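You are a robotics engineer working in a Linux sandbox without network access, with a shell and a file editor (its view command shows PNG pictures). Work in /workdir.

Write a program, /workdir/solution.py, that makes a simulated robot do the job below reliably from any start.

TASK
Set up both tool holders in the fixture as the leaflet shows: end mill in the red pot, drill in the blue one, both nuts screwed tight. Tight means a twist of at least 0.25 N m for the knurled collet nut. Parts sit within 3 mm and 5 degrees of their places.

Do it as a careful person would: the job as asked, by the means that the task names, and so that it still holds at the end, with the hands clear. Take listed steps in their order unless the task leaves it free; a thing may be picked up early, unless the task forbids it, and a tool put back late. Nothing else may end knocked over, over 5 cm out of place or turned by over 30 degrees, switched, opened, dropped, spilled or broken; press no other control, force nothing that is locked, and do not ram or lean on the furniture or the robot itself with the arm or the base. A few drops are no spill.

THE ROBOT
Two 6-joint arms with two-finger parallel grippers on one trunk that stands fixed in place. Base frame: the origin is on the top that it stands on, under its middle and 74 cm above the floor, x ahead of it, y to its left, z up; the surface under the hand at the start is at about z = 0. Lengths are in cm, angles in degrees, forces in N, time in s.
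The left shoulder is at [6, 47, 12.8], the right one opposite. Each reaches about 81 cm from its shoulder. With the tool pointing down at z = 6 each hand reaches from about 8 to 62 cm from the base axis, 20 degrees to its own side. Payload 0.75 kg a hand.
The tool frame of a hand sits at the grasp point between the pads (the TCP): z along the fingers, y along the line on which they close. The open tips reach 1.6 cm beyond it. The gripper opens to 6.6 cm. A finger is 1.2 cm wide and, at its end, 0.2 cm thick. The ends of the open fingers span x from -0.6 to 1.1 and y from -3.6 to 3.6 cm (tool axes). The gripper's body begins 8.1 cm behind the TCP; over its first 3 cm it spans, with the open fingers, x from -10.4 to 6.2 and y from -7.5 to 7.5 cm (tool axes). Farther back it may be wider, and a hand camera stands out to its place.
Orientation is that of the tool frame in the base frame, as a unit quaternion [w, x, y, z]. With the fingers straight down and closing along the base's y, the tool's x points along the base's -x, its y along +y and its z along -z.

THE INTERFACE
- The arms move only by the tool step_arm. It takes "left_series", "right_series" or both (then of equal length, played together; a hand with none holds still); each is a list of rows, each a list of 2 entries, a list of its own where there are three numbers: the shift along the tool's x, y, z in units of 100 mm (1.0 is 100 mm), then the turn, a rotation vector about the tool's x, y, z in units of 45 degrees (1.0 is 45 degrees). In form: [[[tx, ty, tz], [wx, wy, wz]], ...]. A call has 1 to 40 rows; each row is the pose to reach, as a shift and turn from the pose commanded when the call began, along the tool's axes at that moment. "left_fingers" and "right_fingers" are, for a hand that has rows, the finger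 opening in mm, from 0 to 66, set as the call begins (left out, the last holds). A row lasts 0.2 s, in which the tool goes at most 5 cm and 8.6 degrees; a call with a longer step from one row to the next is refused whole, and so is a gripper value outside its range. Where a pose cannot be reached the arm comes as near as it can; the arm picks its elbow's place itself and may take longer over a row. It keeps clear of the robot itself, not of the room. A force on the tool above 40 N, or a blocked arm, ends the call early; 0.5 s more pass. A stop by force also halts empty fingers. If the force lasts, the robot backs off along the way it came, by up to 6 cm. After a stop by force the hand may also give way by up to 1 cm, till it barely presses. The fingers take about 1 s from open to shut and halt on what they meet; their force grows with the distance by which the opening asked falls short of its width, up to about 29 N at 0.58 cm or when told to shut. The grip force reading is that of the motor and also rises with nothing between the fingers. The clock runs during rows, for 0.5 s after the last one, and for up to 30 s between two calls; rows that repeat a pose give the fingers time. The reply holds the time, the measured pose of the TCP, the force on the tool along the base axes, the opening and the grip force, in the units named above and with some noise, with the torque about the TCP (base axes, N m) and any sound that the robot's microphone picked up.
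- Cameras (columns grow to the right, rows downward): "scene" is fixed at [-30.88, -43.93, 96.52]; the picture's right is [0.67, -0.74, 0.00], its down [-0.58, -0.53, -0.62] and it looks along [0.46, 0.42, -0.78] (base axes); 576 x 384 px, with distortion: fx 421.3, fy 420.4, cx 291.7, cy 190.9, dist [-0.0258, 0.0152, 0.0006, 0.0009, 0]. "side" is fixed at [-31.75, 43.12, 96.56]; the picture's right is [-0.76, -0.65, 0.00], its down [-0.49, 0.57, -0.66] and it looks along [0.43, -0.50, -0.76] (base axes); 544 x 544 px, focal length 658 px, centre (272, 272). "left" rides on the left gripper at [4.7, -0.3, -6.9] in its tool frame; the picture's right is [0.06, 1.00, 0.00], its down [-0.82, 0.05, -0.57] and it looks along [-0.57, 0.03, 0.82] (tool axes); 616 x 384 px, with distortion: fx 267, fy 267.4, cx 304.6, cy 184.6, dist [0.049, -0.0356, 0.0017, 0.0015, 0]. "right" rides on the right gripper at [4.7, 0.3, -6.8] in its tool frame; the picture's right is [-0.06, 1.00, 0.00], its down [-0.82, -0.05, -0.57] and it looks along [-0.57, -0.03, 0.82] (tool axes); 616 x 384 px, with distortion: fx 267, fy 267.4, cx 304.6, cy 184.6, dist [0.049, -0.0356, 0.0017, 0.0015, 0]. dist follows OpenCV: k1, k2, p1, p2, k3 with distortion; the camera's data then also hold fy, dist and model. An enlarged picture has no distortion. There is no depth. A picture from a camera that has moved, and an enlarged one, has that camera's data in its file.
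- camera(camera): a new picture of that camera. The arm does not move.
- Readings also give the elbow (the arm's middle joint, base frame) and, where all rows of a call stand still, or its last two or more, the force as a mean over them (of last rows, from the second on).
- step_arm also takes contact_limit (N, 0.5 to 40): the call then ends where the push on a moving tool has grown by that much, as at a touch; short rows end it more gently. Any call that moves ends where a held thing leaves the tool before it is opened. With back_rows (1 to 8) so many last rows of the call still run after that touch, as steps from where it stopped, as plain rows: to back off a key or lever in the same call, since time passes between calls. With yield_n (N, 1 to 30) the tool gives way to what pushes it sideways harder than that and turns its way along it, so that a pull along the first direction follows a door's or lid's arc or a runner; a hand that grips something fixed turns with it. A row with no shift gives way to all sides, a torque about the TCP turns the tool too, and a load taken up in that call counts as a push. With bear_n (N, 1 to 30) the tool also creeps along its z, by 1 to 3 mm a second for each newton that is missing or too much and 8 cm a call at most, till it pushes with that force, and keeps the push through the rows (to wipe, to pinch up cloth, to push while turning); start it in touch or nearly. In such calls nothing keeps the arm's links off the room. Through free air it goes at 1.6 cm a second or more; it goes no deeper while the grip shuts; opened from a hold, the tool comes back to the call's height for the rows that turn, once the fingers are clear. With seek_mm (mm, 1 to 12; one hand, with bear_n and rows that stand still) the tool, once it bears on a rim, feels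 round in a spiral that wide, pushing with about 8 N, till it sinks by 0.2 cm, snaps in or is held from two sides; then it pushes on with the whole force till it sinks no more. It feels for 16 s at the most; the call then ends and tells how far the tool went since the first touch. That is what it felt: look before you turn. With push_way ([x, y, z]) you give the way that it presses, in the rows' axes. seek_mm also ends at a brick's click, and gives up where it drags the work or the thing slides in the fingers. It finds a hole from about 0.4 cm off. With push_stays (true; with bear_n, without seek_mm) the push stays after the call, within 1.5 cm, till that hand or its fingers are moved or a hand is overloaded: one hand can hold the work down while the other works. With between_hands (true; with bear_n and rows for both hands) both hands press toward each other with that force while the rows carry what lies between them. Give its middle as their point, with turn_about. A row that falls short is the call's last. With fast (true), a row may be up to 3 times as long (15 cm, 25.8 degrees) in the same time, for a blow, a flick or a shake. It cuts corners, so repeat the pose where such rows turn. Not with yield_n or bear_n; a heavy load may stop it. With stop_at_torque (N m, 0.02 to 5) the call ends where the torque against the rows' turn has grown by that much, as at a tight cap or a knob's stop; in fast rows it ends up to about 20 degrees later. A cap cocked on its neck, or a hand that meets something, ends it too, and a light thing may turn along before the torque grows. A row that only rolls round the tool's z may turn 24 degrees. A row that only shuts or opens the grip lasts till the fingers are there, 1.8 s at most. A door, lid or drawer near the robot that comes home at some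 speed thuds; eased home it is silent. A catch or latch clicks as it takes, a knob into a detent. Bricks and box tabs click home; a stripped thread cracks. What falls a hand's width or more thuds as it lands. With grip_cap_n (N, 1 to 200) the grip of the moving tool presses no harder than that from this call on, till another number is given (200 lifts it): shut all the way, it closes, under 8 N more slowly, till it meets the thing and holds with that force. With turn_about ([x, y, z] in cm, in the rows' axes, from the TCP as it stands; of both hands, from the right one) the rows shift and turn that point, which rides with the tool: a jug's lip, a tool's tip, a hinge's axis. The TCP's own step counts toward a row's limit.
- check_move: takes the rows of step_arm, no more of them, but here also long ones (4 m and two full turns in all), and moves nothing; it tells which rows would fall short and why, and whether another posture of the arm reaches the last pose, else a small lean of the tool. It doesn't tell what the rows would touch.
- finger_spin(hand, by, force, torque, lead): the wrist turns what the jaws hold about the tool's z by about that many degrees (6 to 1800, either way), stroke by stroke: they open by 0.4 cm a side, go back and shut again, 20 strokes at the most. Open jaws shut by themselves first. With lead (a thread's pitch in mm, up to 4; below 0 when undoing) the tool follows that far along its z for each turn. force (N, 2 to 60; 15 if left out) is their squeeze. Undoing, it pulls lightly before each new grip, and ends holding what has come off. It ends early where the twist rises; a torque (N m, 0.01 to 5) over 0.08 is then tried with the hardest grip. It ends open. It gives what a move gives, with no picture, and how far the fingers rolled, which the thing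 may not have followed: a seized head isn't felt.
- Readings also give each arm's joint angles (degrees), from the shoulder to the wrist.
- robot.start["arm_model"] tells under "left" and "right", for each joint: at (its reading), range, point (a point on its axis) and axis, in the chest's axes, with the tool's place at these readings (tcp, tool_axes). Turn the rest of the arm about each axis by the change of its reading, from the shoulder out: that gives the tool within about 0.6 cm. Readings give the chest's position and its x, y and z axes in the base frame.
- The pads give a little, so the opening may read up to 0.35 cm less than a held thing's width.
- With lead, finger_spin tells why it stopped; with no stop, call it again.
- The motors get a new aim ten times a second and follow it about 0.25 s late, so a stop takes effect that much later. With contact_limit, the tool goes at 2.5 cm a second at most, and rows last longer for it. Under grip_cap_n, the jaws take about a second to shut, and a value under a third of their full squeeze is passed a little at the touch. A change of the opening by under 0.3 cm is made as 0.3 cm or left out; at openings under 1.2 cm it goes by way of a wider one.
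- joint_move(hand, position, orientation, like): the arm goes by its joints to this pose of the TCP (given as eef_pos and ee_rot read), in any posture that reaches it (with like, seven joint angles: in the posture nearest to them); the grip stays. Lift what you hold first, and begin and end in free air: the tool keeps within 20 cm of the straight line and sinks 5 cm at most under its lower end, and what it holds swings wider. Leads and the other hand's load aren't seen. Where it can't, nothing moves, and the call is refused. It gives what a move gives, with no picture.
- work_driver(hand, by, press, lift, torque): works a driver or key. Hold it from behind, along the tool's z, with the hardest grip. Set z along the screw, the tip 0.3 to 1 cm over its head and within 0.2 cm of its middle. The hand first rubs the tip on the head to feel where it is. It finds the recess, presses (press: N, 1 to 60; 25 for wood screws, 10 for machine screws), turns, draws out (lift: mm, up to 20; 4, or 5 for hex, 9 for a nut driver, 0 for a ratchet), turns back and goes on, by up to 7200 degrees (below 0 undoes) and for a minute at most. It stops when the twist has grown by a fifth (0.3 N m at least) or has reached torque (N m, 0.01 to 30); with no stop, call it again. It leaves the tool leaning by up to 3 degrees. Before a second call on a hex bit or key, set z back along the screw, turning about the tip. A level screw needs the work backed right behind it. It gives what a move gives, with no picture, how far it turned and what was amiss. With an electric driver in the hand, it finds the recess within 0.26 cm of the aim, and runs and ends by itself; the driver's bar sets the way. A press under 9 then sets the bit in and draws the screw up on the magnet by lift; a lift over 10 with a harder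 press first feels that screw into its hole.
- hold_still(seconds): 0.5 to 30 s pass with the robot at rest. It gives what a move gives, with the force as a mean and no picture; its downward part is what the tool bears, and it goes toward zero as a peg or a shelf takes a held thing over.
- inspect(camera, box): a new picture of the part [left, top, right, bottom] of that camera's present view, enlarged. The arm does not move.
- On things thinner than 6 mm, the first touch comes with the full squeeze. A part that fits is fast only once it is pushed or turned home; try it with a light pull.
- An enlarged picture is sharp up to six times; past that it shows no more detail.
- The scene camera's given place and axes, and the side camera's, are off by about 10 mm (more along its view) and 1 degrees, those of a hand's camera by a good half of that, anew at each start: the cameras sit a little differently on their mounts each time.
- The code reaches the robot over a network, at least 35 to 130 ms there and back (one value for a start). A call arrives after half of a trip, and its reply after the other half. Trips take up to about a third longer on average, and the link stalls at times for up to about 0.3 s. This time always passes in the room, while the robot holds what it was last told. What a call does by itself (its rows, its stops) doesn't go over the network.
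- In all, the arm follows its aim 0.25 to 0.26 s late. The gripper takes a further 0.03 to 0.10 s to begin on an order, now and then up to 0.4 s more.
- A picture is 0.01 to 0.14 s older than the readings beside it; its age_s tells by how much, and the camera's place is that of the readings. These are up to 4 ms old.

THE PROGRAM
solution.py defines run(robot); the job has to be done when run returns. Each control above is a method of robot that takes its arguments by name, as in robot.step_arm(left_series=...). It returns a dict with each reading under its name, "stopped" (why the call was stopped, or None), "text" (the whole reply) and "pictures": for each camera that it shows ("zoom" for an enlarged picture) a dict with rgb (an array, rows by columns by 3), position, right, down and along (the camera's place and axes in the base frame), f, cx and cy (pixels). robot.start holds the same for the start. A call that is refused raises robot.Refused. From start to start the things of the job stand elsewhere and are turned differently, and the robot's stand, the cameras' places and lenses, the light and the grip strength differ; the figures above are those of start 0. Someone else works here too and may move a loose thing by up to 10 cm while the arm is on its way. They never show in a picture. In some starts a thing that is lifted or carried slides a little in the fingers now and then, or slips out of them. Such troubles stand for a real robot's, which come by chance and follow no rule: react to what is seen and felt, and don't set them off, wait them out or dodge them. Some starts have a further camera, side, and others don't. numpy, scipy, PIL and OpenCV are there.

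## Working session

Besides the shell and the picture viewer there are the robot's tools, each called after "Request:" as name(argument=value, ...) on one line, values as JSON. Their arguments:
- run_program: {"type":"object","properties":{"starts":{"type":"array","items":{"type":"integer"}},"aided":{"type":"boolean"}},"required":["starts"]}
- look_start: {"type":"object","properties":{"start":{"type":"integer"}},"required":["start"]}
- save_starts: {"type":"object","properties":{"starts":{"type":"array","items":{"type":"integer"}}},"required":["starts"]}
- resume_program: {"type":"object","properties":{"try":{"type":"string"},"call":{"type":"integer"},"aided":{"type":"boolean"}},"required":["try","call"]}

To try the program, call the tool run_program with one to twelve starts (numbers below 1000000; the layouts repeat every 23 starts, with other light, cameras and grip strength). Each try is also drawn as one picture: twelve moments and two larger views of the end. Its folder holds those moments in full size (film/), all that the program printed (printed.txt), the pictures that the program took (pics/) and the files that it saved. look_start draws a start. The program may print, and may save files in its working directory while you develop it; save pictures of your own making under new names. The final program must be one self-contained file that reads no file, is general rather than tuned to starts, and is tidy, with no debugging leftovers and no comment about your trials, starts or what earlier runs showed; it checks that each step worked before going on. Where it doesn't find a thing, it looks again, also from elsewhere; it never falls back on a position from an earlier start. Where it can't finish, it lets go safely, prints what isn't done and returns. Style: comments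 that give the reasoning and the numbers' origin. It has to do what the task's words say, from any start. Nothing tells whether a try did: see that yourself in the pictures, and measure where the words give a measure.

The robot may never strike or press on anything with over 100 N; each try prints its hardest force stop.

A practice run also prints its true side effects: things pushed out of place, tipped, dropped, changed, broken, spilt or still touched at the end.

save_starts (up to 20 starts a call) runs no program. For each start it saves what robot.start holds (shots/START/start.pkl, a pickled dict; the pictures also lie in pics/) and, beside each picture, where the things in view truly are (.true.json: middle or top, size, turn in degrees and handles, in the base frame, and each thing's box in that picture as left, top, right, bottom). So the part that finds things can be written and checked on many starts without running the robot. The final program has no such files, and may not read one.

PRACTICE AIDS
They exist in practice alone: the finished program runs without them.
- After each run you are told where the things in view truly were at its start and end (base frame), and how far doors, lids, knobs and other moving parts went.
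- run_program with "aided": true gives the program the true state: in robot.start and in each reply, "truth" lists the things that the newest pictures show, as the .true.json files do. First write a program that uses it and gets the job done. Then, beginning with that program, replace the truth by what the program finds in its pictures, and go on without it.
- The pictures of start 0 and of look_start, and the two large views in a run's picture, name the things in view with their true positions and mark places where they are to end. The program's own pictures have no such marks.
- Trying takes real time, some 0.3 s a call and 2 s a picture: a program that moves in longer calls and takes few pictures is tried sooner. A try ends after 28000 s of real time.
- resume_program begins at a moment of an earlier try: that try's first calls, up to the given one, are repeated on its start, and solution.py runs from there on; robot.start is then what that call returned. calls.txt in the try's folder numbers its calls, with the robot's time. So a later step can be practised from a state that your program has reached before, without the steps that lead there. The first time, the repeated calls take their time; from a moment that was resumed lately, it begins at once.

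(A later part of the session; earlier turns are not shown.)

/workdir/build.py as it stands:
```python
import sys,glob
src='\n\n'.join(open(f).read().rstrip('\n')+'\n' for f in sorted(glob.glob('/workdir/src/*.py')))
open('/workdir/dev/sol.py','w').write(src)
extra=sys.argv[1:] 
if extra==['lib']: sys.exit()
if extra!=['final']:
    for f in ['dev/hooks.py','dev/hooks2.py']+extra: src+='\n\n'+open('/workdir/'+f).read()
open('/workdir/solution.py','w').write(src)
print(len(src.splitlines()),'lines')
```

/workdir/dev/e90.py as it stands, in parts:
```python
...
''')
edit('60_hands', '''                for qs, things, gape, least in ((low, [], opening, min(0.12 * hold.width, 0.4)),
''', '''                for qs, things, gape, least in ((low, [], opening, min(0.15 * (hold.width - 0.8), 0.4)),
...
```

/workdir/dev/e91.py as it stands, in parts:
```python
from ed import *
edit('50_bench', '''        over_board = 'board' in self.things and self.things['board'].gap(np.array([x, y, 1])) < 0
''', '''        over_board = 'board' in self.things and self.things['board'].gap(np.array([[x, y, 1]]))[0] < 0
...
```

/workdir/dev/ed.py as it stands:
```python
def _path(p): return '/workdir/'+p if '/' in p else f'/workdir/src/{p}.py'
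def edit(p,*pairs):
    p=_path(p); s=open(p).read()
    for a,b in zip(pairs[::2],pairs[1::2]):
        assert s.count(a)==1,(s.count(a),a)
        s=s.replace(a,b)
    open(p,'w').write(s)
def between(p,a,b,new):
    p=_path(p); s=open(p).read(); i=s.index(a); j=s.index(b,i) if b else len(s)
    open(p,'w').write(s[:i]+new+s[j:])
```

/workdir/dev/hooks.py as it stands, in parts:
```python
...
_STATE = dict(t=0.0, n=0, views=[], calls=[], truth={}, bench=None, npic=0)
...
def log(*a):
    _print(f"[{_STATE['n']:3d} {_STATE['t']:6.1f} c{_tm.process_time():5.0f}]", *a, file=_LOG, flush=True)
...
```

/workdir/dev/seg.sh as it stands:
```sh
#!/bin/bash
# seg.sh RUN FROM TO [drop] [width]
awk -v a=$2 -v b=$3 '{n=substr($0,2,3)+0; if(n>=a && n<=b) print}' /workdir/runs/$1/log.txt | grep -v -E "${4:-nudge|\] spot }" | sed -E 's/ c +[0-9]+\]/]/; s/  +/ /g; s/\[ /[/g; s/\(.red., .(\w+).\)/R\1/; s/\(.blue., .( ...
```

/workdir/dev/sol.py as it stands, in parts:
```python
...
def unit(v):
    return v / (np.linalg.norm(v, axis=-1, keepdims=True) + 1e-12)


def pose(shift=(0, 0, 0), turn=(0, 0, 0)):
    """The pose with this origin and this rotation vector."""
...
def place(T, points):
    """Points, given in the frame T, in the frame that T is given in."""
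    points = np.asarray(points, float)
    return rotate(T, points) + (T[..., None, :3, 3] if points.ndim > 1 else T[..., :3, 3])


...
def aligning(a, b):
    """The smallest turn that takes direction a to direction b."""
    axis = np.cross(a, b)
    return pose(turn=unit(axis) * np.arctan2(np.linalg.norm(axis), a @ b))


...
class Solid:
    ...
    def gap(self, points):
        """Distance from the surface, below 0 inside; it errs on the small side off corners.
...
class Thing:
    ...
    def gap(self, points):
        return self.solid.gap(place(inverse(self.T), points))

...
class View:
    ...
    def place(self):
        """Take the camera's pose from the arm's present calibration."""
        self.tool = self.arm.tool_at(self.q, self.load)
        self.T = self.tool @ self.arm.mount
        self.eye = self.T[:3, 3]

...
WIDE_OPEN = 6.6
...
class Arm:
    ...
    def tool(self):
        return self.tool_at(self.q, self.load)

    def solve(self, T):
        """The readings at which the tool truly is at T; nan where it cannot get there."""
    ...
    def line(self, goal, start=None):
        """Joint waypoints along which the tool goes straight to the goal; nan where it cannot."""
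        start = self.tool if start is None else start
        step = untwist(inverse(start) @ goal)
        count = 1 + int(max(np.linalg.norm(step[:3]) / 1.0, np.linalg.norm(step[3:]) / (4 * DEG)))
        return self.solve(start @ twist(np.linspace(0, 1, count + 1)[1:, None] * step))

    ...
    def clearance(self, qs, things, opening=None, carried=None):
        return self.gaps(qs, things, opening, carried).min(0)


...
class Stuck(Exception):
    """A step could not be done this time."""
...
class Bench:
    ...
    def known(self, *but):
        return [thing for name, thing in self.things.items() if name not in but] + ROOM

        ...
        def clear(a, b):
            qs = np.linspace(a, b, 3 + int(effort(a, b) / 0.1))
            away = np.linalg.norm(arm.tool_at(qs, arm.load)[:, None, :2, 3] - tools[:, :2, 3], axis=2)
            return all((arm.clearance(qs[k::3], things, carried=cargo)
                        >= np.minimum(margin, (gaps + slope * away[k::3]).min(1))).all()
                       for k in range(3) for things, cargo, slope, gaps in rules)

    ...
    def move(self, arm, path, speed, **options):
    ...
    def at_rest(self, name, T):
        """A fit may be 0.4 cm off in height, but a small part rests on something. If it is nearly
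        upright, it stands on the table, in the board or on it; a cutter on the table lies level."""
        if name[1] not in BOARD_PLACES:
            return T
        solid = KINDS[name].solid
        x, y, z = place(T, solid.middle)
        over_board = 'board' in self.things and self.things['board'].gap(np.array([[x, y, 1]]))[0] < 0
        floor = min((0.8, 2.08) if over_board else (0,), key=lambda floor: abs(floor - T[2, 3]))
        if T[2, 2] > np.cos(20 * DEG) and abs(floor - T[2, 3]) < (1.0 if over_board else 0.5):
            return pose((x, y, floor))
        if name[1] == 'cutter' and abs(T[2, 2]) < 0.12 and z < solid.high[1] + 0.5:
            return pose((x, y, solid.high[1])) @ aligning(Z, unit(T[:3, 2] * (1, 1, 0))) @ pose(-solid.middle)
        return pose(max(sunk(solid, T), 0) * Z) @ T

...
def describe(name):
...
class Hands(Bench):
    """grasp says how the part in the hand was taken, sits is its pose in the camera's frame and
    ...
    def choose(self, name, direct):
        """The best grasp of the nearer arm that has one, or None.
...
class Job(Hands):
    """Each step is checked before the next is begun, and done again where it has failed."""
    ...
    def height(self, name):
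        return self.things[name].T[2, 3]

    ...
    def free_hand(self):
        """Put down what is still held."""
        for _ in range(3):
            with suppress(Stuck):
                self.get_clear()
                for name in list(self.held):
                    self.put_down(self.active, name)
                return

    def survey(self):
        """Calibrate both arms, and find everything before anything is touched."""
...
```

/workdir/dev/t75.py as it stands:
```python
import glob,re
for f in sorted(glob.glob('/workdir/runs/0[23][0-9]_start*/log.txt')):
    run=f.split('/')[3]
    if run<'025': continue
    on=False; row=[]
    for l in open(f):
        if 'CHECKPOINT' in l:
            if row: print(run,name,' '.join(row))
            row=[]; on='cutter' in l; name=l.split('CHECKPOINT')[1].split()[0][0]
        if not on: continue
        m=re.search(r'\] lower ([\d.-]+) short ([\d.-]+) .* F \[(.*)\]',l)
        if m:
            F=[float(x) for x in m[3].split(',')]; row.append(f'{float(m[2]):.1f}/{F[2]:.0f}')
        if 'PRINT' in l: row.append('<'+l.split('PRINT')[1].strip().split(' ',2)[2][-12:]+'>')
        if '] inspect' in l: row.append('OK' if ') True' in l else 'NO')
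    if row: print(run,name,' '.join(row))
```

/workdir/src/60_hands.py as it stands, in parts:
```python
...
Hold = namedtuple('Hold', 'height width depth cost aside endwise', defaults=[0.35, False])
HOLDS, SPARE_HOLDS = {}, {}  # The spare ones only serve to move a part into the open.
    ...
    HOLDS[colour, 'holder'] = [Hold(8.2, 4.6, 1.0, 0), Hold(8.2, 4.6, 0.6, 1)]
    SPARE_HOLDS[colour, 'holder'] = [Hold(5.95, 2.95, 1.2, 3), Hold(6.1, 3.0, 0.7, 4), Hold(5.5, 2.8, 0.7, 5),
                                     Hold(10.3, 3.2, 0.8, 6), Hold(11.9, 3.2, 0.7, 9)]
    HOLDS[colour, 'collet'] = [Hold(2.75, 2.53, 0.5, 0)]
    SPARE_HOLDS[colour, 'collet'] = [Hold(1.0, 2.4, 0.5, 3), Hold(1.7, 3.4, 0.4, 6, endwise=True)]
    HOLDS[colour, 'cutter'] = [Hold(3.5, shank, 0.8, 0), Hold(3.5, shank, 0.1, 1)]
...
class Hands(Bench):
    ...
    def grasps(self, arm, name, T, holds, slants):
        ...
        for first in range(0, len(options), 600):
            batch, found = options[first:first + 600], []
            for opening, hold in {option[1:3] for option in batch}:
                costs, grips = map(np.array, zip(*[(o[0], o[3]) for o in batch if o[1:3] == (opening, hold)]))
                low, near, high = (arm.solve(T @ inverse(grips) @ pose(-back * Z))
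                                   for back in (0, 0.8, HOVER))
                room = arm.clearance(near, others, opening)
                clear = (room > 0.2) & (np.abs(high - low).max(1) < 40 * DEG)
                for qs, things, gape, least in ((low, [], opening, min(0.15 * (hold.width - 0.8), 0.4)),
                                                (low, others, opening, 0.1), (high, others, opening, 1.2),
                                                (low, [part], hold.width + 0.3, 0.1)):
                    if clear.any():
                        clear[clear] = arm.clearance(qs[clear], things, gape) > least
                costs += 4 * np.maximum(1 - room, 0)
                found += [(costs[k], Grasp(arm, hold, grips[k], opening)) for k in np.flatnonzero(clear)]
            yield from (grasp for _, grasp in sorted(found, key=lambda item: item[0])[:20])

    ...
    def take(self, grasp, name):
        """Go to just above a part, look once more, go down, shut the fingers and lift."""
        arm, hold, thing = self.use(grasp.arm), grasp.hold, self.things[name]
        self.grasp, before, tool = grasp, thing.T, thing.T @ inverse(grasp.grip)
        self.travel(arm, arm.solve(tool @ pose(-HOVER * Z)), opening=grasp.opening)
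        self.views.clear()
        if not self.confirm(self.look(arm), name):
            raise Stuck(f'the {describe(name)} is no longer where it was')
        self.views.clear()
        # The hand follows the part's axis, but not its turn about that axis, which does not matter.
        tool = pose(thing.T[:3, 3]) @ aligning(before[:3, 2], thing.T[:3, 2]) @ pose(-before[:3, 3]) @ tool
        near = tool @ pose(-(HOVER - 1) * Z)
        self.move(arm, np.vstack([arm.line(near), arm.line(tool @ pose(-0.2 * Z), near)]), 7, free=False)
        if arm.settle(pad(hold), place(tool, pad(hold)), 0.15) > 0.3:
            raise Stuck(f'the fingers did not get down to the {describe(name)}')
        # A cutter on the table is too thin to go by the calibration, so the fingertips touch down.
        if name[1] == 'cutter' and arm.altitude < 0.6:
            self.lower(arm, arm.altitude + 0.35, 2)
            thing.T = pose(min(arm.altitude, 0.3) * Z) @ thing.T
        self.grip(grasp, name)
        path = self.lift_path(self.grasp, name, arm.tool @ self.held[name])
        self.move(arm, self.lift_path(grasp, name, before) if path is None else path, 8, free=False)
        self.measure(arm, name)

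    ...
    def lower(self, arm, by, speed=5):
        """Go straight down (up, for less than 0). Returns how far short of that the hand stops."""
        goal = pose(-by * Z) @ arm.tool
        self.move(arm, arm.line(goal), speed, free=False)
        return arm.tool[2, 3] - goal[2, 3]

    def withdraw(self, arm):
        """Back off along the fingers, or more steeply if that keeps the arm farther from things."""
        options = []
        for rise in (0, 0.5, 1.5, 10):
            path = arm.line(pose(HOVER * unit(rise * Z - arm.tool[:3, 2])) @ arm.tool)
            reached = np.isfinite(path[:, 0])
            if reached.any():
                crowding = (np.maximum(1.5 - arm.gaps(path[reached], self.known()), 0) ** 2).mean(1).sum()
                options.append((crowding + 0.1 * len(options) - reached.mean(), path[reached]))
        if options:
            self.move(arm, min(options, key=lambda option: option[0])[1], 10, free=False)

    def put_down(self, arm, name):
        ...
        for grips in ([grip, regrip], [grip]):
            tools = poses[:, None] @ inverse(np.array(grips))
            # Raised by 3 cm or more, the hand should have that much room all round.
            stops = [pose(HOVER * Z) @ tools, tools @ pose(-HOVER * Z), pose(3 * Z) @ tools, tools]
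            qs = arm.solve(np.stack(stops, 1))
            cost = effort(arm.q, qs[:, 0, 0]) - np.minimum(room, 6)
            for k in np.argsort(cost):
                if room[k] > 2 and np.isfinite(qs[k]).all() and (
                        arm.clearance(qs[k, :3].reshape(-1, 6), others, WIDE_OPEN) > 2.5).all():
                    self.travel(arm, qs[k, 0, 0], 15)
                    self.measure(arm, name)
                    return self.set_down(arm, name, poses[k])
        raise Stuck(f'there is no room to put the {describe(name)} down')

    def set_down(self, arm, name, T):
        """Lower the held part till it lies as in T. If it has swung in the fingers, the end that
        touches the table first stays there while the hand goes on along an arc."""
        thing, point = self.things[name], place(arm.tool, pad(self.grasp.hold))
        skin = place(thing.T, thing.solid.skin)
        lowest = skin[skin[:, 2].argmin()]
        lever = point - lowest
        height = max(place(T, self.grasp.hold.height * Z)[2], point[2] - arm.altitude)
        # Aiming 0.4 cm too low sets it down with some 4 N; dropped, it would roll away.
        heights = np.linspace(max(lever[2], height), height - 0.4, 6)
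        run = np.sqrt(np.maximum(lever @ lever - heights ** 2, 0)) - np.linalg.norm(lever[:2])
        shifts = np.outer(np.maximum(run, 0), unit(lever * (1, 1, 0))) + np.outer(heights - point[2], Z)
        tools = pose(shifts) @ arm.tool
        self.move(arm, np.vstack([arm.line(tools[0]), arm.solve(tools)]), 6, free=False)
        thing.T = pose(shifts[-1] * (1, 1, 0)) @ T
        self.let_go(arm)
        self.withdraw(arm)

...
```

```bash
cd /workdir/dev; cat > e92.py <<'E'
from ed import *
edit('50_bench', '''        if name[1] == 'cutter' and abs(T[2, 2]) < 0.12 and z < solid.high[1] + 0.5:
            return pose((x, y, solid.high[1])) @ aligning(Z, unit(T[:3, 2] * (1, 1, 0))) @ pose(-solid.middle)
        return''', '''        if name[1] == 'cutter' and abs(T[2, 2]) < 0.3 and z < solid.high[1] + 0.8:
            flat = pose((x, y, solid.high[1])) @ aligning(Z, unit(T[:3, 2] * (1, 1, 0))) @ pose(-solid.middle)
            if min(thing.gap(place(flat, solid.skin)).min() for thing in self.known(name)) > -0.2:
                return flat
        return''')
edit('60_hands', '''    SPARE_HOLDS[colour, 'holder'] = [Hold(5.95, 2.95, 1.2, 3), Hold(6.1, 3.0, 0.7, 4), Hold(5.5, 2.8, 0.7, 5),
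                                     Hold(10.3, 3.2, 0.8, 6), Hold(11.9, 3.2, 0.7, 9)]
''', '''    SPARE_HOLDS[colour, 'holder'] = [
        Hold(7.5, 4.6, 0.6, 2), Hold(8.9, 4.6, 0.6, 3), Hold(5.95, 2.95, 1.2, 5), Hold(6.1, 3.0, 0.7, 6),
        Hold(10.3, 3.2, 0.8, 7), Hold(11.9, 3.2, 0.7, 10), Hold(5.5, 2.8, 0.7, 11)]
''',
'''                for qs, things, gape, least in ((low, [], opening, min(0.15 * (hold.width - 0.8), 0.4)),
                                                (low, others, opening, 0.1), (high, others, opening, 1.2),
                                                (low, [part], hold.width + 0.3, 0.1)):
                    if clear.any():
                        clear[clear] = arm.clearance(qs[clear], things, gape) > least
''', '''                # Round a thin part, the fingertips may go right down to the table.
                floor = min(0.15 * (hold.width - 1), 0.4)
                for qs, things, gape, least in ((low, others, opening, 0.1), (high, others, opening, 1.2),
                                                (low, [part], hold.width + 0.3, 0.1)):
                    if clear.any():
                        gaps = arm.gaps(qs[clear], things, gape)
                        clear[clear] = (gaps[0] > floor) & (gaps[1:].min(0) > least)
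''',
'''            self.lower(arm, arm.altitude + 0.35, 2)
            thing.T''', '''            self.touch_down(arm, arm.altitude + 0.4)
            thing.T''',
'''    def withdraw(self, arm):''', '''    def touch_down(self, arm, most):
        """Go down till the hand bears on the table. Near its own foot the arm presses with 40 N a
        centimetre, so the steps are short. In free air, friction reads as 7 N at most."""
        for _ in range(int(np.ceil(most / 0.15))):
            if arm.borne < 10:
                self.lower(arm, 0.15, 2)

    def withdraw(self, arm):''',
'''                        arm.clearance(qs[k, :3].reshape(-1, 6), others, WIDE_OPEN) > 2.5).all():
''', '''                        arm.gaps(qs[k, :3].reshape(-1, 6), others, WIDE_OPEN)[1:] > 2.5).all():
''',
'''        # Aiming 0.4 cm too low sets it down with some 4 N; dropped, it would roll away.
        heights = np.linspace(max(lever[2], height), height - 0.4, 6)
''', '''        heights = np.linspace(max(lever[2], height), height, 6)
''',
'''        self.move(arm, np.vstack([arm.line(tools[0]), arm.solve(tools)]), 6, free=False)
        thing.T''', '''        with suppress(Stuck):
            self.move(arm, np.vstack([arm.line(tools[0]), arm.solve(tools)]), 6, free=False, contact_limit=30)
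            self.touch_down(arm, 0.4)
        # After a stop near the table, the part is down sooner than it seemed.
        if arm.tool[2, 3] > tools[0, 2, 3] + 2.5:
            raise Stuck(f'the {describe(name)} cannot be put down there')
        thing.T''')
E
python3 e92.py; cd ..; awk 'length>110' src/*.py; python3 build.py lib; cd dev; sed -n '/def put_down/,/def fetch/p' ../src/60_hands.py | tail -32
```

```text
            cost = effort(arm.q, qs[:, 0, 0]) - np.minimum(room, 6)
            for k in np.argsort(cost):
                if room[k] > 2 and np.isfinite(qs[k]).all() and (
                        arm.gaps(qs[k, :3].reshape(-1, 6), others, WIDE_OPEN)[1:] > 2.5).all():
                    self.travel(arm, qs[k, 0, 0], 15)
                    self.measure(arm, name)
                    return self.set_down(arm, name, poses[k])
        raise Stuck(f'there is no room to put the {describe(name)} down')

    def set_down(self, arm, name, T):
        """Lower the held part till it lies as in T. If it has swung in the fingers, the end that
        touches the table first stays there while the hand goes on along an arc."""
        thing, point = self.things[name], place(arm.tool, pad(self.grasp.hold))
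        skin = place(thing.T, thing.solid.skin)
        lowest = skin[skin[:, 2].argmin()]
        lever = point - lowest
        height = max(place(T, self.grasp.hold.height * Z)[2], point[2] - arm.altitude)
        heights = np.linspace(max(lever[2], height), height, 6)
        run = np.sqrt(np.maximum(lever @ lever - heights ** 2, 0)) - np.linalg.norm(lever[:2])
        shifts = np.outer(np.maximum(run, 0), unit(lever * (1, 1, 0))) + np.outer(heights - point[2], Z)
        tools = pose(shifts) @ arm.tool
        with suppress(Stuck):
            self.move(arm, np.vstack([arm.line(tools[0]), arm.solve(tools)]), 6, free=False, contact_limit=30)
            self.touch_down(arm, 0.4)
        # After a stop near the table, the part is down sooner than it seemed.
        if arm.tool[2, 3] > tools[0, 2, 3] + 2.5:
            raise Stuck(f'the {describe(name)} cannot be put down there')
        thing.T = pose(shifts[-1] * (1, 1, 0)) @ T
        self.let_go(arm)
        self.withdraw(arm)

    def fetch(self, name):
```

```bash
cd /workdir; cat > dev/x_put2.py <<'E'
_STATE.update(limit=2200, roll_truth=False, put=set(), fooled=set())
_take = Hands.take
def _fool_take(s, g, n):
    if n[1] == 'cutter' and n not in _STATE['fooled'] and s.things[n].T[2, 2] > 0.99:
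        _STATE['fooled'].add(n); dz = 0.6 * (1 if int(abs(s.right.q.sum()) * 1e5) % 2 else -1)
        log('PRINT EXPERIMENT belief off by', dz); s.things[n].T = pose(dz * Z) @ s.things[n].T
        c = Hands.confirm; Hands.confirm = lambda *a: True
        try: return _take(s, g, n)
        finally: Hands.confirm = c
    return _take(s, g, n)
Hands.take = _fool_take
_insert = Job.insert
def _put_insert(s, n):
    if n[1] == 'cutter' and n not in _STATE['put']:
        def no(arm): _STATE['put'].add(n); s.misses = 20; raise Stuck('EXPERIMENT went in; out again')
        real = s.let_go; s.let_go = lambda arm: real(arm) if arm.opening < 0.4 or s.height(n) < 8 else no(arm)
        try: return _insert(s, n)
        finally: del s.let_go
    return _insert(s, n)
Job.insert = _put_insert
_inst2 = Job.install
Job.install = lambda s, n: s.done.append(n) if n[1] == 'nut' else _inst2(s, n)
E
python3 build.py dev/x_put2.py
```

```text
2551 lines
```

Request:
run_program(starts=[79,78,81,88,85,80], aided=true)

```text
start 79: the program ran to its end; ended at 743 s after 384 calls; force stops 1, the hardest at 40 N; side effects: none; picture: runs/036_start79/film.png
truly, at the start (base frame, cm): tightening fixture middle [18.3, -3.6, 5.0], turned 14.0 degrees; tool holder middle [16.6, 11.3, 3.1], turned -144.0 degrees; red collet middle [11.2, -18.1, 2.5], turned -111.0 degrees; end mill middle [23.3, -22.8, 4.9], turned -111.0 degrees; tool holder middle [24.9, 9.9, 2.5], turned 139.0 degrees; blue collet middle [8.7, -24.6, 2.5], turned -111.0 degrees; twist drill middle [20.8, -29.3, 4.9], turned -111.0 degrees; knurled collet nut middle [17.4, -20.5, 3.3], turned -111.0 degrees; knurled collet nut middle [14.8, -27.0, 3.3], turned -111.0 degrees; collet board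 middle [15.7, -23.6, 1.2], turned -111.0 degrees; taper stand middle [17.0, 15.5, 4.3], turned -90.0 degrees; tool set leaflet middle [43.4, -2.0, 13.3], turned -83.0 degrees
truly, at the end (base frame, cm): tightening fixture middle [18.3, -3.6, 5.0], turned 14.0 degrees; tool holder middle [22.7, -2.5, 8.4], turned 14.0 degrees; red collet middle [13.9, -4.7, 14.3], turned -107.0 degrees; end mill middle [13.9, -4.7, 15.5], turned -3.0 degrees; tool holder middle [13.9, -4.7, 8.4], turned -165.0 degrees; blue collet middle [22.7, -2.5, 14.3], turned -124.0 degrees; twist drill middle [22.7, -2.5, 15.5], turned 138.0 degrees; knurled collet nut middle [17.4, -20.5, 3.3], turned -111.0 degrees; knurled collet nut middle [14.8, -27.0, 3.3], turned -111.0 degrees; collet board middle [15.7, -23.6, 1.2], turned -111.0 degrees
Both tool holders are set up.

start 78: the program ran to its end; ended at 779 s after 362 calls; force stops 1, the hardest at 40 N; side effects: none; picture: runs/036_start78/film.png
truly, at the start (base frame, cm): tightening fixture middle [13.0, -4.0, 5.0], turned -90.0 degrees; tool holder middle [14.0, 12.9, 3.4], turned 156.0 degrees; red collet middle [6.5, -27.7, 1.7], turned -136.0 degrees; end mill middle [24.8, -23.6, 4.9], turned -97.0 degrees; tool holder middle [28.4, 35.6, 2.3], turned -94.0 degrees; blue collet middle [11.0, -29.0, 2.5], turned -97.0 degrees; twist drill middle [23.9, -30.6, 4.9], turned -97.0 degrees; knurled collet nut middle [18.4, -22.9, 3.3], turned -97.0 degrees; knurled collet nut middle [17.6, -29.8, 3.3], turned -97.0 degrees; collet board middle [17.6, -26.3, 1.2], turned -97.0 degrees; tool set leaflet middle [41.5, -12.5, 13.3], turned -85.0 degrees; taper stand middle [21.0, 16.4, 4.3], turned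 -89.0 degrees
truly, at the end (base frame, cm): tightening fixture middle [13.0, -4.0, 5.0], turned -90.0 degrees; tool holder middle [13.0, -8.5, 8.4], turned -90.0 degrees; red collet middle [13.0, 0.5, 14.3], turned -147.0 degrees; end mill middle [12.9, 0.5, 15.5], turned 172.0 degrees; tool holder middle [13.0, 0.5, 8.4], turned -91.0 degrees; blue collet middle [13.1, -8.5, 14.3], turned -119.0 degrees; twist drill middle [13.1, -8.5, 15.5], turned 145.0 degrees; knurled collet nut middle [18.4, -22.9, 3.3], turned -97.0 degrees; knurled collet nut middle [17.5, -29.8, 3.3], turned -97.0 degrees; tool set leaflet middle [41.5, -12.5, 13.3], turned -85.0 degrees; collet board middle [17.6, -26.3, 1.2], turned -97.0 degrees; taper stand middle [21.0, 16.4, 4.3], turned -89.0 degrees
Both tool holders are set up.

start 81: the program ran to its end; ended at 696 s after 327 calls; force stops 0; side effects: none; picture: runs/036_start81/film.png
truly, at the start (base frame, cm): tightening fixture middle [13.0, -4.0, 5.0], turned -90.0 degrees; tool holder middle [8.6, 12.8, 3.4], turned 161.0 degrees; red collet middle [10.5, -22.1, 2.5], turned -108.0 degrees; end mill middle [22.9, -26.2, 4.9], turned -108.0 degrees; tool holder middle [18.6, 8.4, 2.1], turned 159.0 degrees; blue collet middle [8.3, -28.8, 2.5], turned -108.0 degrees; twist drill middle [20.7, -32.9, 4.9], turned -108.0 degrees; knurled collet nut middle [16.8, -24.2, 3.3], turned -108.0 degrees; knurled collet nut middle [14.6, -30.9, 3.3], turned -108.0 degrees; collet board middle [15.3, -27.4, 1.2], turned -108.0 degrees; tool set leaflet middle [40.1, -16.2, 13.3], turned -88.0 degrees
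truly, at the end (base frame, cm): tightening fixture middle [13.0, -4.0, 5.0], turned -90.0 degrees; tool holder middle [13.0, 0.5, 8.4], turned 90.0 degrees; red collet middle [13.0, 0.5, 14.3], turned -106.0 degrees; end mill middle [12.9, 0.5, 15.5], turned -178.0 degrees; tool holder middle [13.0, -8.5, 8.4], turned 90.0 degrees; blue collet middle [13.0, -8.5, 14.3], turned -83.0 degrees; twist drill middle [13.0, -8.5, 15.5], turned 145.0 degrees; knurled collet nut middle [16.8, -24.2, 3.3], turned -108.0 degrees; knurled collet nut middle [14.6, -30.9, 3.3], turned -108.0 degrees; tool set leaflet middle [40.1, -16.2, 13.3], turned -88.0 degrees; collet board middle [15.3, -27.4, 1.2], turned -108.0 degrees
Both tool holders are set up.

start 88: the program ran to its end; ended at 722 s after 343 calls; force stops 1, the hardest at 40 N; side effects: none; picture: runs/036_start88/film.png
truly, at the start (base frame, cm): tightening fixture middle [13.0, -4.0, 5.0], turned -90.0 degrees; tool holder middle [7.9, 9.6, 2.2], turned 63.0 degrees; red collet middle [8.5, -19.9, 2.5], turned -98.0 degrees; end mill middle [21.4, -21.8, 4.9], turned -98.0 degrees; tool holder middle [9.7, 26.6, 2.1], turned -12.0 degrees; blue collet middle [7.5, -26.8, 2.5], turned -98.0 degrees; twist drill middle [20.3, -28.7, 4.9], turned -98.0 degrees; knurled collet nut middle [15.0, -20.9, 3.3], turned -98.0 degrees; knurled collet nut middle [14.0, -27.8, 3.3], turned -98.0 degrees; collet board middle [14.1, -24.3, 1.2], turned -98.0 degrees; taper stand middle [16.0, 15.9, 4.3], turned -87.0 degrees
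truly, at the end (base frame, cm): tightening fixture middle [13.0, -4.0, 5.0], turned -90.0 degrees; tool holder middle [13.0, 0.5, 8.4], turned -90.0 degrees; red collet middle [13.0, 0.6, 14.3], turned -146.0 degrees; end mill middle [13.1, 0.6, 15.5], turned -9.0 degrees; tool holder middle [13.0, -8.5, 8.4], turned 91.0 degrees; blue collet middle [13.0, -8.5, 14.3], turned -106.0 degrees; twist drill middle [13.0, -8.6, 15.5], turned -47.0 degrees; knurled collet nut middle [15.0, -20.9, 3.3], turned -98.0 degrees; knurled collet nut middle [14.0, -27.8, 3.3], turned -98.0 degrees; collet board middle [14.1, -24.3, 1.2], turned -98.0 degrees
Both tool holders are set up.

start 85: the program ran to its end; ended at 689 s after 334 calls; force stops 0; side effects: none; picture: runs/036_start85/film.png
truly, at the start (base frame, cm): tightening fixture middle [13.0, -4.0, 5.0], turned -90.0 degrees; tool holder middle [7.7, 26.8, 2.1], turned -169.0 degrees; red collet middle [6.8, -21.4, 2.5], turned -90.0 degrees; end mill middle [19.8, -21.3, 4.9], turned -90.0 degrees; tool holder middle [18.2, 5.9, 2.9], turned -143.0 degrees; blue collet middle [6.8, -28.4, 2.5], turned -90.0 degrees; twist drill middle [19.8, -28.3, 4.9], turned -90.0 degrees; knurled collet nut middle [13.4, -21.3, 3.3], turned -90.0 degrees; knurled collet nut middle [13.4, -28.3, 3.3], turned -90.0 degrees; collet board middle [13.0, -24.8, 1.2], turned -90.0 degrees; tool set leaflet middle [41.5, -12.7, 13.3], turned -99.0 degrees
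truly, at the end (base frame, cm): tightening fixture middle [13.0, -4.0, 5.0], turned -90.0 degrees; tool holder middle [13.0, 0.5, 8.4], turned -90.0 degrees; red collet middle [13.0, 0.5, 14.3], turned -90.0 degrees; end mill middle [13.0, 0.5, 15.5], turned 19.0 degrees; tool holder middle [13.0, -8.5, 8.4], turned -90.0 degrees; blue collet middle [13.1, -8.5, 14.3], turned -97.0 degrees; twist drill middle [13.1, -8.5, 15.5], turned -123.0 degrees; knurled collet nut middle [13.4, -21.3, 3.3], turned -90.0 degrees; knurled collet nut middle [13.4, -28.3, 3.3], turned -90.0 degrees; tool set leaflet middle [41.5, -12.7, 13.3], turned -99.0 degrees; collet board middle [13.0, -24.8, 1.2], turned -90.0 degrees
Both tool holders are set up.

start 80: the program ran to its end; ended at 646 s after 310 calls; force stops 0; side effects: none; picture: runs/036_start80/film.png
truly, at the start (base frame, cm): tightening fixture middle [18.4, -4.1, 5.0], turned -177.0 degrees; tool holder middle [7.9, 4.5, 2.1], turned -23.0 degrees; red collet middle [12.4, -16.8, 1.7], turned 105.0 degrees; end mill middle [25.2, -22.3, 4.9], turned -94.0 degrees; tool holder middle [20.2, 16.7, 8.0], turned -78.0 degrees; blue collet middle [4.9, -25.6, 1.1], turned 169.0 degrees; twist drill middle [24.7, -29.3, 4.9], turned -94.0 degrees; knurled collet nut middle [18.8, -21.9, 3.3], turned -94.0 degrees; knurled collet nut middle [18.3, -28.8, 3.3], turned -94.0 degrees; collet board middle [18.2, -25.3, 1.2], turned -94.0 degrees; tool set leaflet middle [44.9, -11.8, 13.3], turned -93.0 degrees; taper stand middle [16.1, 15.8, 4.3], turned -78.0 degrees
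truly, at the end (base frame, cm): tightening fixture middle [18.4, -4.1, 5.0], turned -177.0 degrees; tool holder middle [13.9, -4.3, 8.4], turned 2.0 degrees; red collet middle [23.0, -3.9, 14.3], turned 153.0 degrees; end mill middle [23.0, -3.9, 15.5], turned -17.0 degrees; tool holder middle [22.9, -3.9, 8.4], turned -177.0 degrees; blue collet middle [14.0, -4.3, 14.3], turned 128.0 degrees; twist drill middle [14.0, -4.4, 15.5], turned 166.0 degrees; knurled collet nut middle [18.9, -21.9, 3.3], turned -94.0 degrees; knurled collet nut middle [18.3, -28.9, 3.3], turned -94.0 degrees; tool set leaflet middle [44.9, -11.8, 13.3], turned -93.0 degrees; collet board middle [18.2, -25.3, 1.2], turned -94.0 degrees
Both tool holders are set up.
```

```bash
cd /workdir; cat > dev/pr.sh <<'E'
#!/bin/bash
# pr.sh BATCH [pattern] : events of each run
for d in /workdir/runs/$1_start*; do echo == $(basename $d); grep -E "${2:-PRINT|!!|choose.*False (left|right)|put_down|Traceback}" $d/log.txt | grep -v "PRINT the .* arm was stopped" | sed -E 's/ c +[0-9]+\]/]/; s/  +/ /g; s/\[ /[/g; s/\(.red., .(\w+).\)/R\1/; s/\(.blue., .(\w+).\)/B\1/; s/ foot \[[^]]*\]//' | cut -c1-125; done
E
bash dev/pr.sh 036; cd dev; python3 t75.py | grep ^036 | cut -c1-300
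```

```text
== 036_start78
[29 116.1] choose Bholder False left (8.9, 4.6, 0.6) open 5.2 slant 40.0 side 0.0
[45 173.2] put_down Bholder [1.79 22.92 2.16] tilt 90.0
[55 193.6] PRINT no clear way for the left arm
[95 286.0] choose Rholder False left (8.2, 4.6, 1.0) open 6.6 slant -110.0 side 0.0
[112 321.2] put_down Rholder [40.19 40.91 2.3 ] tilt 90.0
[210 490.3] PRINT EXPERIMENT belief off by -0.6
[227 517.4] PRINT EXPERIMENT went in; out again
[236 534.5] put_down Bcutter [-3.97 -14.08 0.4 ] tilt 90.0
[265 588.7] PRINT EXPERIMENT belief off by 0.6
[279 612.2] PRINT EXPERIMENT went in; out again
[291 635.0] put_down Rcutter [-4.9 -14.88 0.6 ] tilt 90.0
[305 662.1] !! step_arm stopped in row 1 (right hand): the force on the tool passed its limit at 40 N (the readings are from 
[305 662.1] PRINT the fingers missed the end mill
[313 677.7] choose Rcutter False right (7.2, 1.2, 0.15) open 2.4 slant 90.0 side 0.0
[329 714.0] put_down Rcutter [-6.04 -13.22 0.6 ] tilt 90.0
[362 778.8] PRINT Both tool holders are set up.
== 036_start79
[35 137.8] !! step_arm stopped in row 8 (right hand): the force on the tool passed its limit at 40 N (the readings are from a
[79 218.1] choose Bholder False left (7.5, 4.6, 0.6) open 6.6 slant 90.0 side 0.0
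[97 258.4] put_down Bholder [35.68 27.18 2.3 ] tilt 90.0
[167 391.3] PRINT EXPERIMENT belief off by -0.6
[183 421.4] put_down Rcutter [33.14 -34.54 0.6 ] tilt 90.0
[183 421.4] PRINT the end mill cannot be held over its pot like that
[207 465.5] PRINT EXPERIMENT went in; out again
[219 488.2] put_down Rcutter [44.65 -37.3 0.6 ] tilt 90.0
[254 545.9] PRINT EXPERIMENT belief off by 0.6
[278 576.6] PRINT the drill did not go in
[288 592.4] PRINT the drill did not go in
[297 604.9] PRINT the drill did not go in
[308 618.9] PRINT EXPERIMENT went in; out again
[320 642.6] put_down Bcutter [41.21 -44.5 0.4 ] tilt 90.0
[337 677.0] PRINT the fixture is not to be seen where it was
[347 692.8] PRINT the drill did not go in
[357 706.5] PRINT the drill did not go in
[384 742.9] PRINT Both tool holders are set up.
== 036_start80
[78 201.3] choose Bholder False left (6.1, 3.0, 0.7) open 5.0 slant -100.0 side 0.0
[95 244.1] put_down Bholder [42.29 27.2 2.3 ] tilt 90.0
[197 431.4] PRINT EXPERIMENT belief off by -0.6
[212 456.9] PRINT EXPERIMENT went in; out again
[223 482.3] put_down Rcutter [-0.75 -14.44 0.6 ] tilt 90.0
[250 535.2] PRINT EXPERIMENT belief off by 0.6
[264 560.8] PRINT EXPERIMENT went in; out again
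[275 583.8] put_down Bcutter [-1.74 -15.6 0.4 ] tilt 90.0
[290 613.4] PRINT the fixture is not to be seen where it was
[310 645.9] PRINT Both tool holders are set up.
== 036_start81
[72 212.4] choose Rholder False left (10.3, 3.2, 0.8) open 5.2 slant 70.0 side 0.0
[75 231.8] PRINT the holder for the red pot is no longer where it was
[77 235.6] choose Rholder False left (10.3, 3.2, 0.8) open 5.2 slant 50.0 side 0.0
[93 276.5] put_down Rholder [0.93 24.83 2.16] tilt 90.0
[189 445.4] PRINT EXPERIMENT belief off by -0.6
[205 471.2] PRINT EXPERIMENT went in; out again
[216 495.2] put_down Bcutter [-1.71 -14.87 0.4 ] tilt 90.0
[222 513.0] PRINT the drill is no longer where it was
[239 548.9] PRINT the fixture is not to be seen where it was
[260 579.0] PRINT EXPERIMENT belief off by -0.6
[273 603.4] PRINT the end mill did not go in
[285 616.6] PRINT EXPERIMENT went in; out again
[294 636.4] put_down Rcutter [-2.19 -17.38 0.6 ] tilt 90.0
[327 696.0] PRINT Both tool holders are set up.
== 036_start85
[25 89.7] choose Bholder False left (8.2, 4.6, 1.0) open 5.2 slant -90.0 side 0.0
[42 148.6] put_down Bholder [41.94 18.95 2.3 ] tilt 90.0
[93 242.5] choose Rholder False left (8.2, 4.6, 1.0) open 6.6 slant 100.0 side 0.0
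[109 288.4] put_down Rholder [36.25 27.17 2.3 ] tilt 90.0
[206 457.3] PRINT EXPERIMENT belief off by 0.6
[224 485.9] PRINT EXPERIMENT went in; out again
[235 508.1] put_down Bcutter [27.12 -3.39 0.4 ] tilt 90.0
[253 543.2] PRINT the fixture is not to be seen where it was
[273 574.7] PRINT EXPERIMENT belief off by 0.6
[293 602.7] PRINT EXPERIMENT went in; out again
[303 624.6] put_down Rcutter [-3.03 -14.78 0.6 ] tilt 90.0
[334 688.7] PRINT Both tool holders are set up.
== 036_start88
[82 242.0] choose Rholder False left (7.5, 4.6, 0.6) open 5.8 slant -130.0 side 0.0
[98 288.7] put_down Rholder [30.85 28.79 2.3 ] tilt 90.0
[196 458.5] PRINT EXPERIMENT belief off by -0.6
[212 484.3] PRINT the drill did not go in
[226 501.3] PRINT EXPERIMENT went in; out again
[238 528.3] put_down Bcutter [-1.38 -14.12 0.4 ] tilt 90.0
[252 557.4] !! step_arm stopped in row 1 (right hand): the force on the tool passed its limit at 40 N (the readings are from 
[252 557.4] PRINT the fingers missed the drill
[268 587.7] PRINT the fixture is not to be seen where it was
[288 616.0] PRINT EXPERIMENT belief off by 0.6
[302 640.0] PRINT EXPERIMENT went in; out again
[312 662.8] put_down Rcutter [43.86 -36.69 0.6 ] tilt 90.0
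[343 722.0] PRINT Both tool holders are set up.
036_start78 b <off by -0.6> -0.5/4 0.3/5 0.1/4 <n; out again> -0.0/5 0.0/10 0.1/17 0.0/4 0.1/4 0.0/4 OK
036_start78 r <off by 0.6> 0.2/5 0.1/5 -0.1/4 <n; out again> -0.1/8 -0.0/8 0.1/14 0.0/4 0.0/4 -0.0/2 0.1/10 <the end mill> 0.1/4 0.0/10 0.1/5 0.1/15 -0.0/5 0.0/5 0.1/17 -0.1/3 0.0/3 0.0/3 OK < are set up.>
036_start79 r <off by -0.6> 0.0/10 -0.0/8 -0.0/8 <ot like that> 0.0/4 0.1/5 0.1/11 -0.0/3 -0.1/2 -0.0/3 <n; out again> -0.1/3 0.0/5 0.1/6 -0.1/4 0.1/5 0.1/12 -0.0/4 0.0/4 0.0/3 OK
036_start79 b <off by 0.6> 0.6/9 2.3/23 <id not go in> 0.3/7 2.0/11 <id not go in> 0.2/5 1.5/6 <id not go in> 0.1/5 0.5/7 0.5/7 <n; out again> -0.2/7 0.1/7 0.1/14 0.1/9 0.1/11 <where it was> 0.1/4 1.0/11 <id not go in> -0.0/4 1.0/11 <id not go in> 0.1/4 0.8/9 -0.5/4 OK < are set up.>
036_start80 r <off by -0.6> 0.1/4 0.2/4 -0.1/4 <n; out again> -0.0/6 0.1/12 -0.1/4 0.1/4 0.1/10 0.0/3 0.2/4 -0.1/3 OK
036_start80 b <off by 0.6> 0.2/5 0.1/4 -0.1/5 <n; out again> 0.0/8 0.0/16 0.1/8 0.1/18 <where it was> 0.1/4 0.1/5 -0.0/4 OK < are set up.>
036_start81 b <off by -0.6> -0.1/4 0.1/5 -0.0/3 <n; out again> -0.0/8 -0.0/14 <where it was> 0.1/7 0.1/14 -0.0/4 <where it was> -0.0/3 0.7/8 -0.3/3 OK
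036_start81 r <off by -0.6> 0.0/4 0.7/7 1.6/17 <id not go in> -0.0/4 0.4/4 -0.1/3 <n; out again> 0.1/3 0.0/5 0.1/10 -0.0/3 -0.0/3 0.1/3 OK < are set up.>
036_start85 b <off by 0.6> 0.0/5 0.2/6 0.1/4 <n; out again> -0.0/5 0.1/12 0.1/9 0.1/16 <where it was> -0.2/4 0.1/4 0.0/3 OK
036_start85 r <off by 0.6> 0.1/7 0.0/5 -0.0/4 <n; out again> 0.1/13 -0.0/5 -0.1/4 0.1/12 -0.2/2 0.2/2 0.0/3 OK < are set up.>
036_start88 b <off by -0.6> -0.3/4 0.4/12 <id not go in> -0.1/4 0.3/6 0.1/5 <n; out again> -0.0/9 0.1/14 -0.1/3 0.1/4 0.1/10 0.1/13 <ed the drill> 0.1/16 <where it was> -0.0/3 0.1/4 -0.0/4 OK
036_start88 r <off by 0.6> 0.1/4 -0.1/5 0.2/4 <n; out again> 0.1/11 0.1/5 0.0/8 0.1/11 0.1/2 0.1/4 -0.1/1 OK < are set up.>
```

```bash
cd /workdir; bash dev/seg.sh 036_start78 297 308 "nudge|\] spot " 190; echo; bash dev/seg.sh 036_start88 244 253 "nudge|\] spot " 190; echo; bash dev/seg.sh 036_start79 28 42 "nudge|\] spot " 190
```

```text
[297 646.3] look 90 right tcp [14.25 -18.44 13.34] q [62. -2. 113. 18. 81. -115.] anch True (0.88, 119, 0.11)
[297 646.3] find Rcutter [-1.19 -16.04 0.6 ] [-4.93 -14.26 0.6 ] tilt 90.0
[297 646.3] choose Rcutter True right (3.5, 1.2, 0.1) open 3.2 foot [-2.94 0. 2.7 ] slant -70.0 side 0.0
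[298 652.7] go r v 20.0 tcp [0.64 -16.97 8.72] err [0.17 0.08 0.01] dq [-0.27 0.08 -0.14 -0.13 0.04 0.12] F [-0. 2. 5.] M 0.07
[299 652.7] look 91 right tcp [0.64 -16.96 8.71] q [89. -9. 131. 22. 51. -74.] anch False (0.88, 24, 0.22)
[299 652.7] confirm True [-4.81 -14.27 0.6 ] tilt 90.0 (0.52, 186, 0.01) TRUE d [-0.1 -0.07 0. ] tilt 90
[300 655.5] go r v 7 tcp [-1.51 -16.01 2.33] err [-0.03 -0.02 0.01] dq [0.07 -0.15 0.21 0.18 -0.31 -0.14] F [1. 2. 5.] M 0.09
[300 655.5] settle 0.10 miss [-0.03 0.05 -0.2 ] n 0
[301 656.9] go r v 2 tcp [-1.55 -16. 2.19] err [-0.05 0.01 0.02] dq [0.08 0.01 -0.06 -0.03 0.06 0.2 ] F [1. 2. 4.] M 0.07
[301 656.9] lower 0.15 short 0.02 tcp [-1.55 -16. 2.19] F [0.8, 1.6, 3.9]
[302 658.2] go r v 2 tcp [-1.61 -16.01 2.06] err [-0.06 -0.01 0.02] dq [0.11 -0.03 -0.01 -0.03 0.02 0.18] F [1. 1. 4.] M 0.09
[302 658.2] lower 0.15 short 0.02 tcp [-1.61 -16.01 2.06] F [0.6, 0.8, 4.1]
[303 659.6] go r v 2 tcp [-1.67 -16.01 1.87] err [-0.05 0. -0.04] dq [0.08 0.13 -0.05 0.06 -0. -0.21] F [1. -0. 2.] M -0.07
[303 659.6] lower 0.15 short -0.04 tcp [-1.67 -16.01 1.87] F [0.7, -0.5, 2.4]
[304 661.0] go r v 2 tcp [-1.67 -16.02 1.85] err [0. -0.02 0.13] dq [-0.01 -0.24 -0.06 -0.18 0.28 0.27] F [1. 0. 10.] M 0.15
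[304 661.0] lower 0.15 short 0.13 tcp [-1.67 -16.02 1.85] F [1.2, 0.2, 10.3]
[305 662.1] !! step_arm stopped in row 1 (right hand): the force on the tool passed its limit at 40 N (the readings are from after the stop); the commanded pose is now the measured one []
[305 662.1] fingers [0] -> 0.14 0.0 z 1.82
[305 662.1] PRINT the fingers missed the end mill
[306 663.3] fingers [3.2] -> 3.16 0.0 z 1.82
[307 665.3] go r v 10 tcp [0.12 -17.88 8.26] err [-0.01 -0.15 -0.14] dq [0.15 0.17 0.03 -0.34 0.25 0.47] F [-1. -1. -6.] M -0.06
[308 668.1] go r v 20 tcp [5.5 -24.17 25.1 ] err [-0.02 0.07 -0.15] dq [-0.03 0.46 -0.07 0.06 0.14 -0.19] F [1. 1. -7.] M 0.02

[244 540.0] look 70 right tcp [2.7 -21.36 13.64] q [84. -26. 136. 21. 56. -47.] anch True (0.8, 66, 0.15)
[244 540.0] find Bcutter [-5.61 -16.94 0.4 ] [-2.15 -14.74 0.4 ] tilt 90.0
[244 540.0] choose Bcutter True right (3.5, 0.8, 0.1) open 2.8 foot [-2.94 0. 2.7 ] slant -70.0 side 0.0
[245 548.3] go r v 20.0 tcp [-7.08 -18.42 8.35] err [0.02 -0.12 -0.15] dq [0.21 -0.11 0.51 -0.28 -0.44 0.26] F [0. 1. 4.] M -0.08
[246 548.3] look 71 right tcp [-7.14 -18.42 8.4 ] q [128. -2. 123. -25. 58. 106.] anch True (0.78, 264, 0.12)
[246 548.3] confirm True [-2.19 -14.39 0.4 ] tilt 90.0 (0.67, 157, 0.14) TRUE d [-0.1 -0.23 0. ] tilt 90
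[247 550.9] go r v 7 tcp [-5.27 -16.53 2.24] err [0. 0.01 0.12] dq [-0.1 -0.12 -0.2 0.37 0.35 -0.53] F [-1. 1. 5.] M -0.14
[247 550.9] settle 0.14 miss [0.05 0.04 -0.31] n 0
[248 552.3] go r v 2 tcp [-5.2 -16.51 1.99] err [0.07 0.02 -0.1 ] dq [-0.15 0.19 -0.03 0.06 -0.04 -0.07] F [-0. -0. 3.] M -0.1
[248 552.3] lower 0.15 short -0.10 tcp [-5.2 -16.51 1.99] F [-0.5, -0.3, 3.1]
[249 553.7] go r v 2 tcp [-5.17 -16.5 1.93] err [0.02 0.01 0.09] dq [-0.03 -0.13 -0.04 0.02 0.15 -0.09] F [-1. -0. 4.] M -0.1
[249 553.7] lower 0.15 short 0.09 tcp [-5.17 -16.5 1.93] F [-0.6, -0.4, 4.5]
[250 555.1] go r v 2 tcp [-5.19 -16.5 1.91] err [-0.02 0.01 0.13] dq [0.06 -0.19 -0.04 -0.01 0.17 0.07] F [-2. -2. 10.] M -0.14
[250 555.1] lower 0.15 short 0.13 tcp [-5.19 -16.5 1.91] F [-1.6, -1.5, 9.6]
[251 556.5] go r v 2 tcp [-5.19 -16.49 1.91] err [-0. 0.01 0.15] dq [0.03 -0.2 -0.08 0.03 0.27 -0.2 ] F [2. -5. 13.] M -0.16
[251 556.5] lower 0.15 short 0.15 tcp [-5.19 -16.49 1.91] F [1.9, -4.7, 13.2]
[252 557.4] !! step_arm stopped in row 1 (right hand): the force on the tool passed its limit at 40 N (the readings are from after the stop); the commanded pose is now the measured one []
[252 557.4] fingers [0] -> 1.44 0.1 z 1.87
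[252 557.4] PRINT the fingers missed the drill
[253 558.4] fingers [2.8] -> 2.77 0.0 z 1.92

[28 127.2] go r v 20.0 tcp [20.04 7.7 9.22] err [-0.1 0.12 0. ] dq [0.11 0.22 -0.41 0.08 0.21 0.22] F [0. 4. 4.] M -0.16
[29 127.2] look 14 right tcp [20.04 7.7 9.17] q [86. 35. 69. -35. 64. 36.] anch False (0.68, 22, 0.1)
[29 127.2] confirm True [27.91 15.95 2.81] tilt 93.8 (0.61, 294, 0.05) TRUE d [0.16 -0.45 0.12] tilt 94
[30 130.0] go r v 7 tcp [23.44 8.95 3.92] err [0.02 0.04 0.5 ] dq [-0.07 -0.59 0.13 0.19 -0.09 -0.35] F [-3. -12. 1.] M -0.16
[31 131.0] settle 0.13 miss [0. -0.08 -0.26] n 1
[32 132.5] fingers [0] -> 4.53 33.0 z 3.51
[33 134.7] go r v 8 tcp [23.52 9.09 6.31] err [-0.01 0.06 -0.22] dq [-0.07 0.37 -0.38 0.41 0.13 -0.32] F [1. -1. -12.] M 0.13
[34 134.7] look 15 right tcp [23.54 9.08 6.32] q [82. 41. 65. -34. 61. 33.] anch False (1.0, 1, 0.01)
[34 134.7] measure foot [-7.13 -0.01 3.98] slant -69.3 side -0.0 | [27.9 15.95 5.66] tilt 93.3 alike 1* w 4.53 TRUE d [0.16 -0.34 -0.08] tilt 94
[35 137.8] !! step_arm stopped in row 8 (right hand): the force on the tool passed its limit at 40 N (the readings are from after the stop); the commanded pose is now the measured one []
[35 137.8] go r v 15 tcp [23.01 8. 11.06] err [8.24 13.13 -8.21] dq [27.85 24.8 -47.59 -91.45 -9.16 -38.76] F [-3. -18. -8.] M -0.04
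[35 137.8] PRINT the right arm was stopped (stopped in row 8 (right hand): the force on the tool passed its limit at 40 N (the readings are from after the stop); the commanded pose is now th
[36 138.6] fingers [0] -> 4.53 33.2 z 11.14
[37 138.6] look 16 right tcp [23.04 8.07 11.11] q [81. 41. 54. -26. 77. 27.] anch False (0.0, 0, 0.0)
[37 138.6] measure foot [-7.13 -0. 3.98] slant -69.3 side -0.0 | [27.74 14.54 9.48] tilt 86.6 alike 2* w 4.53 TRUE d [0.2 -0.36 0.04] tilt 87
[38 146.3] go r v 15 tcp [14.65 -5.14 18.16] err [-0.12 -0.01 -1.12] dq [0.41 0.93 0.08 -1.29 -0.58 -0.39] F [2. 1. -1.] M 0.21
[39 146.3] look 17 right tcp [14.65 -5.26 18.13] q [54. 17. 101. 64. 86. 65.] anch True (0.68, 218, 0.06)
[39 146.3] measure foot [-7.14 -0.01 3.97] slant -69.3 side -0.0 | [13.73 -4.8 10.02] tilt 1.4 alike 2 w 4.53 TRUE d [0.16 -0.12 0.03] tilt 2
[40 148.7] go r v 5 tcp [15.17 -4.99 19.47] err [0.4 0.11 0.18] dq [-0.42 0.34 -0.69 0.21 0.36 0.26] F [-2. -0. -12.] M -0.24
[41 148.7] look 18 right tcp [15.18 -5.03 19.45] q [53. 17. 100. 65. 87. 66.] anch True (0.75, 233, 0.04)
[41 148.7] measure foot [-7.14 -0. 3.97] slant -69.3 side -0.0 | [14.12 -4.39 11.37] tilt 0.3 alike 2 w 4.53 TRUE d [0.15 -0.09 0.07] tilt 0
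```

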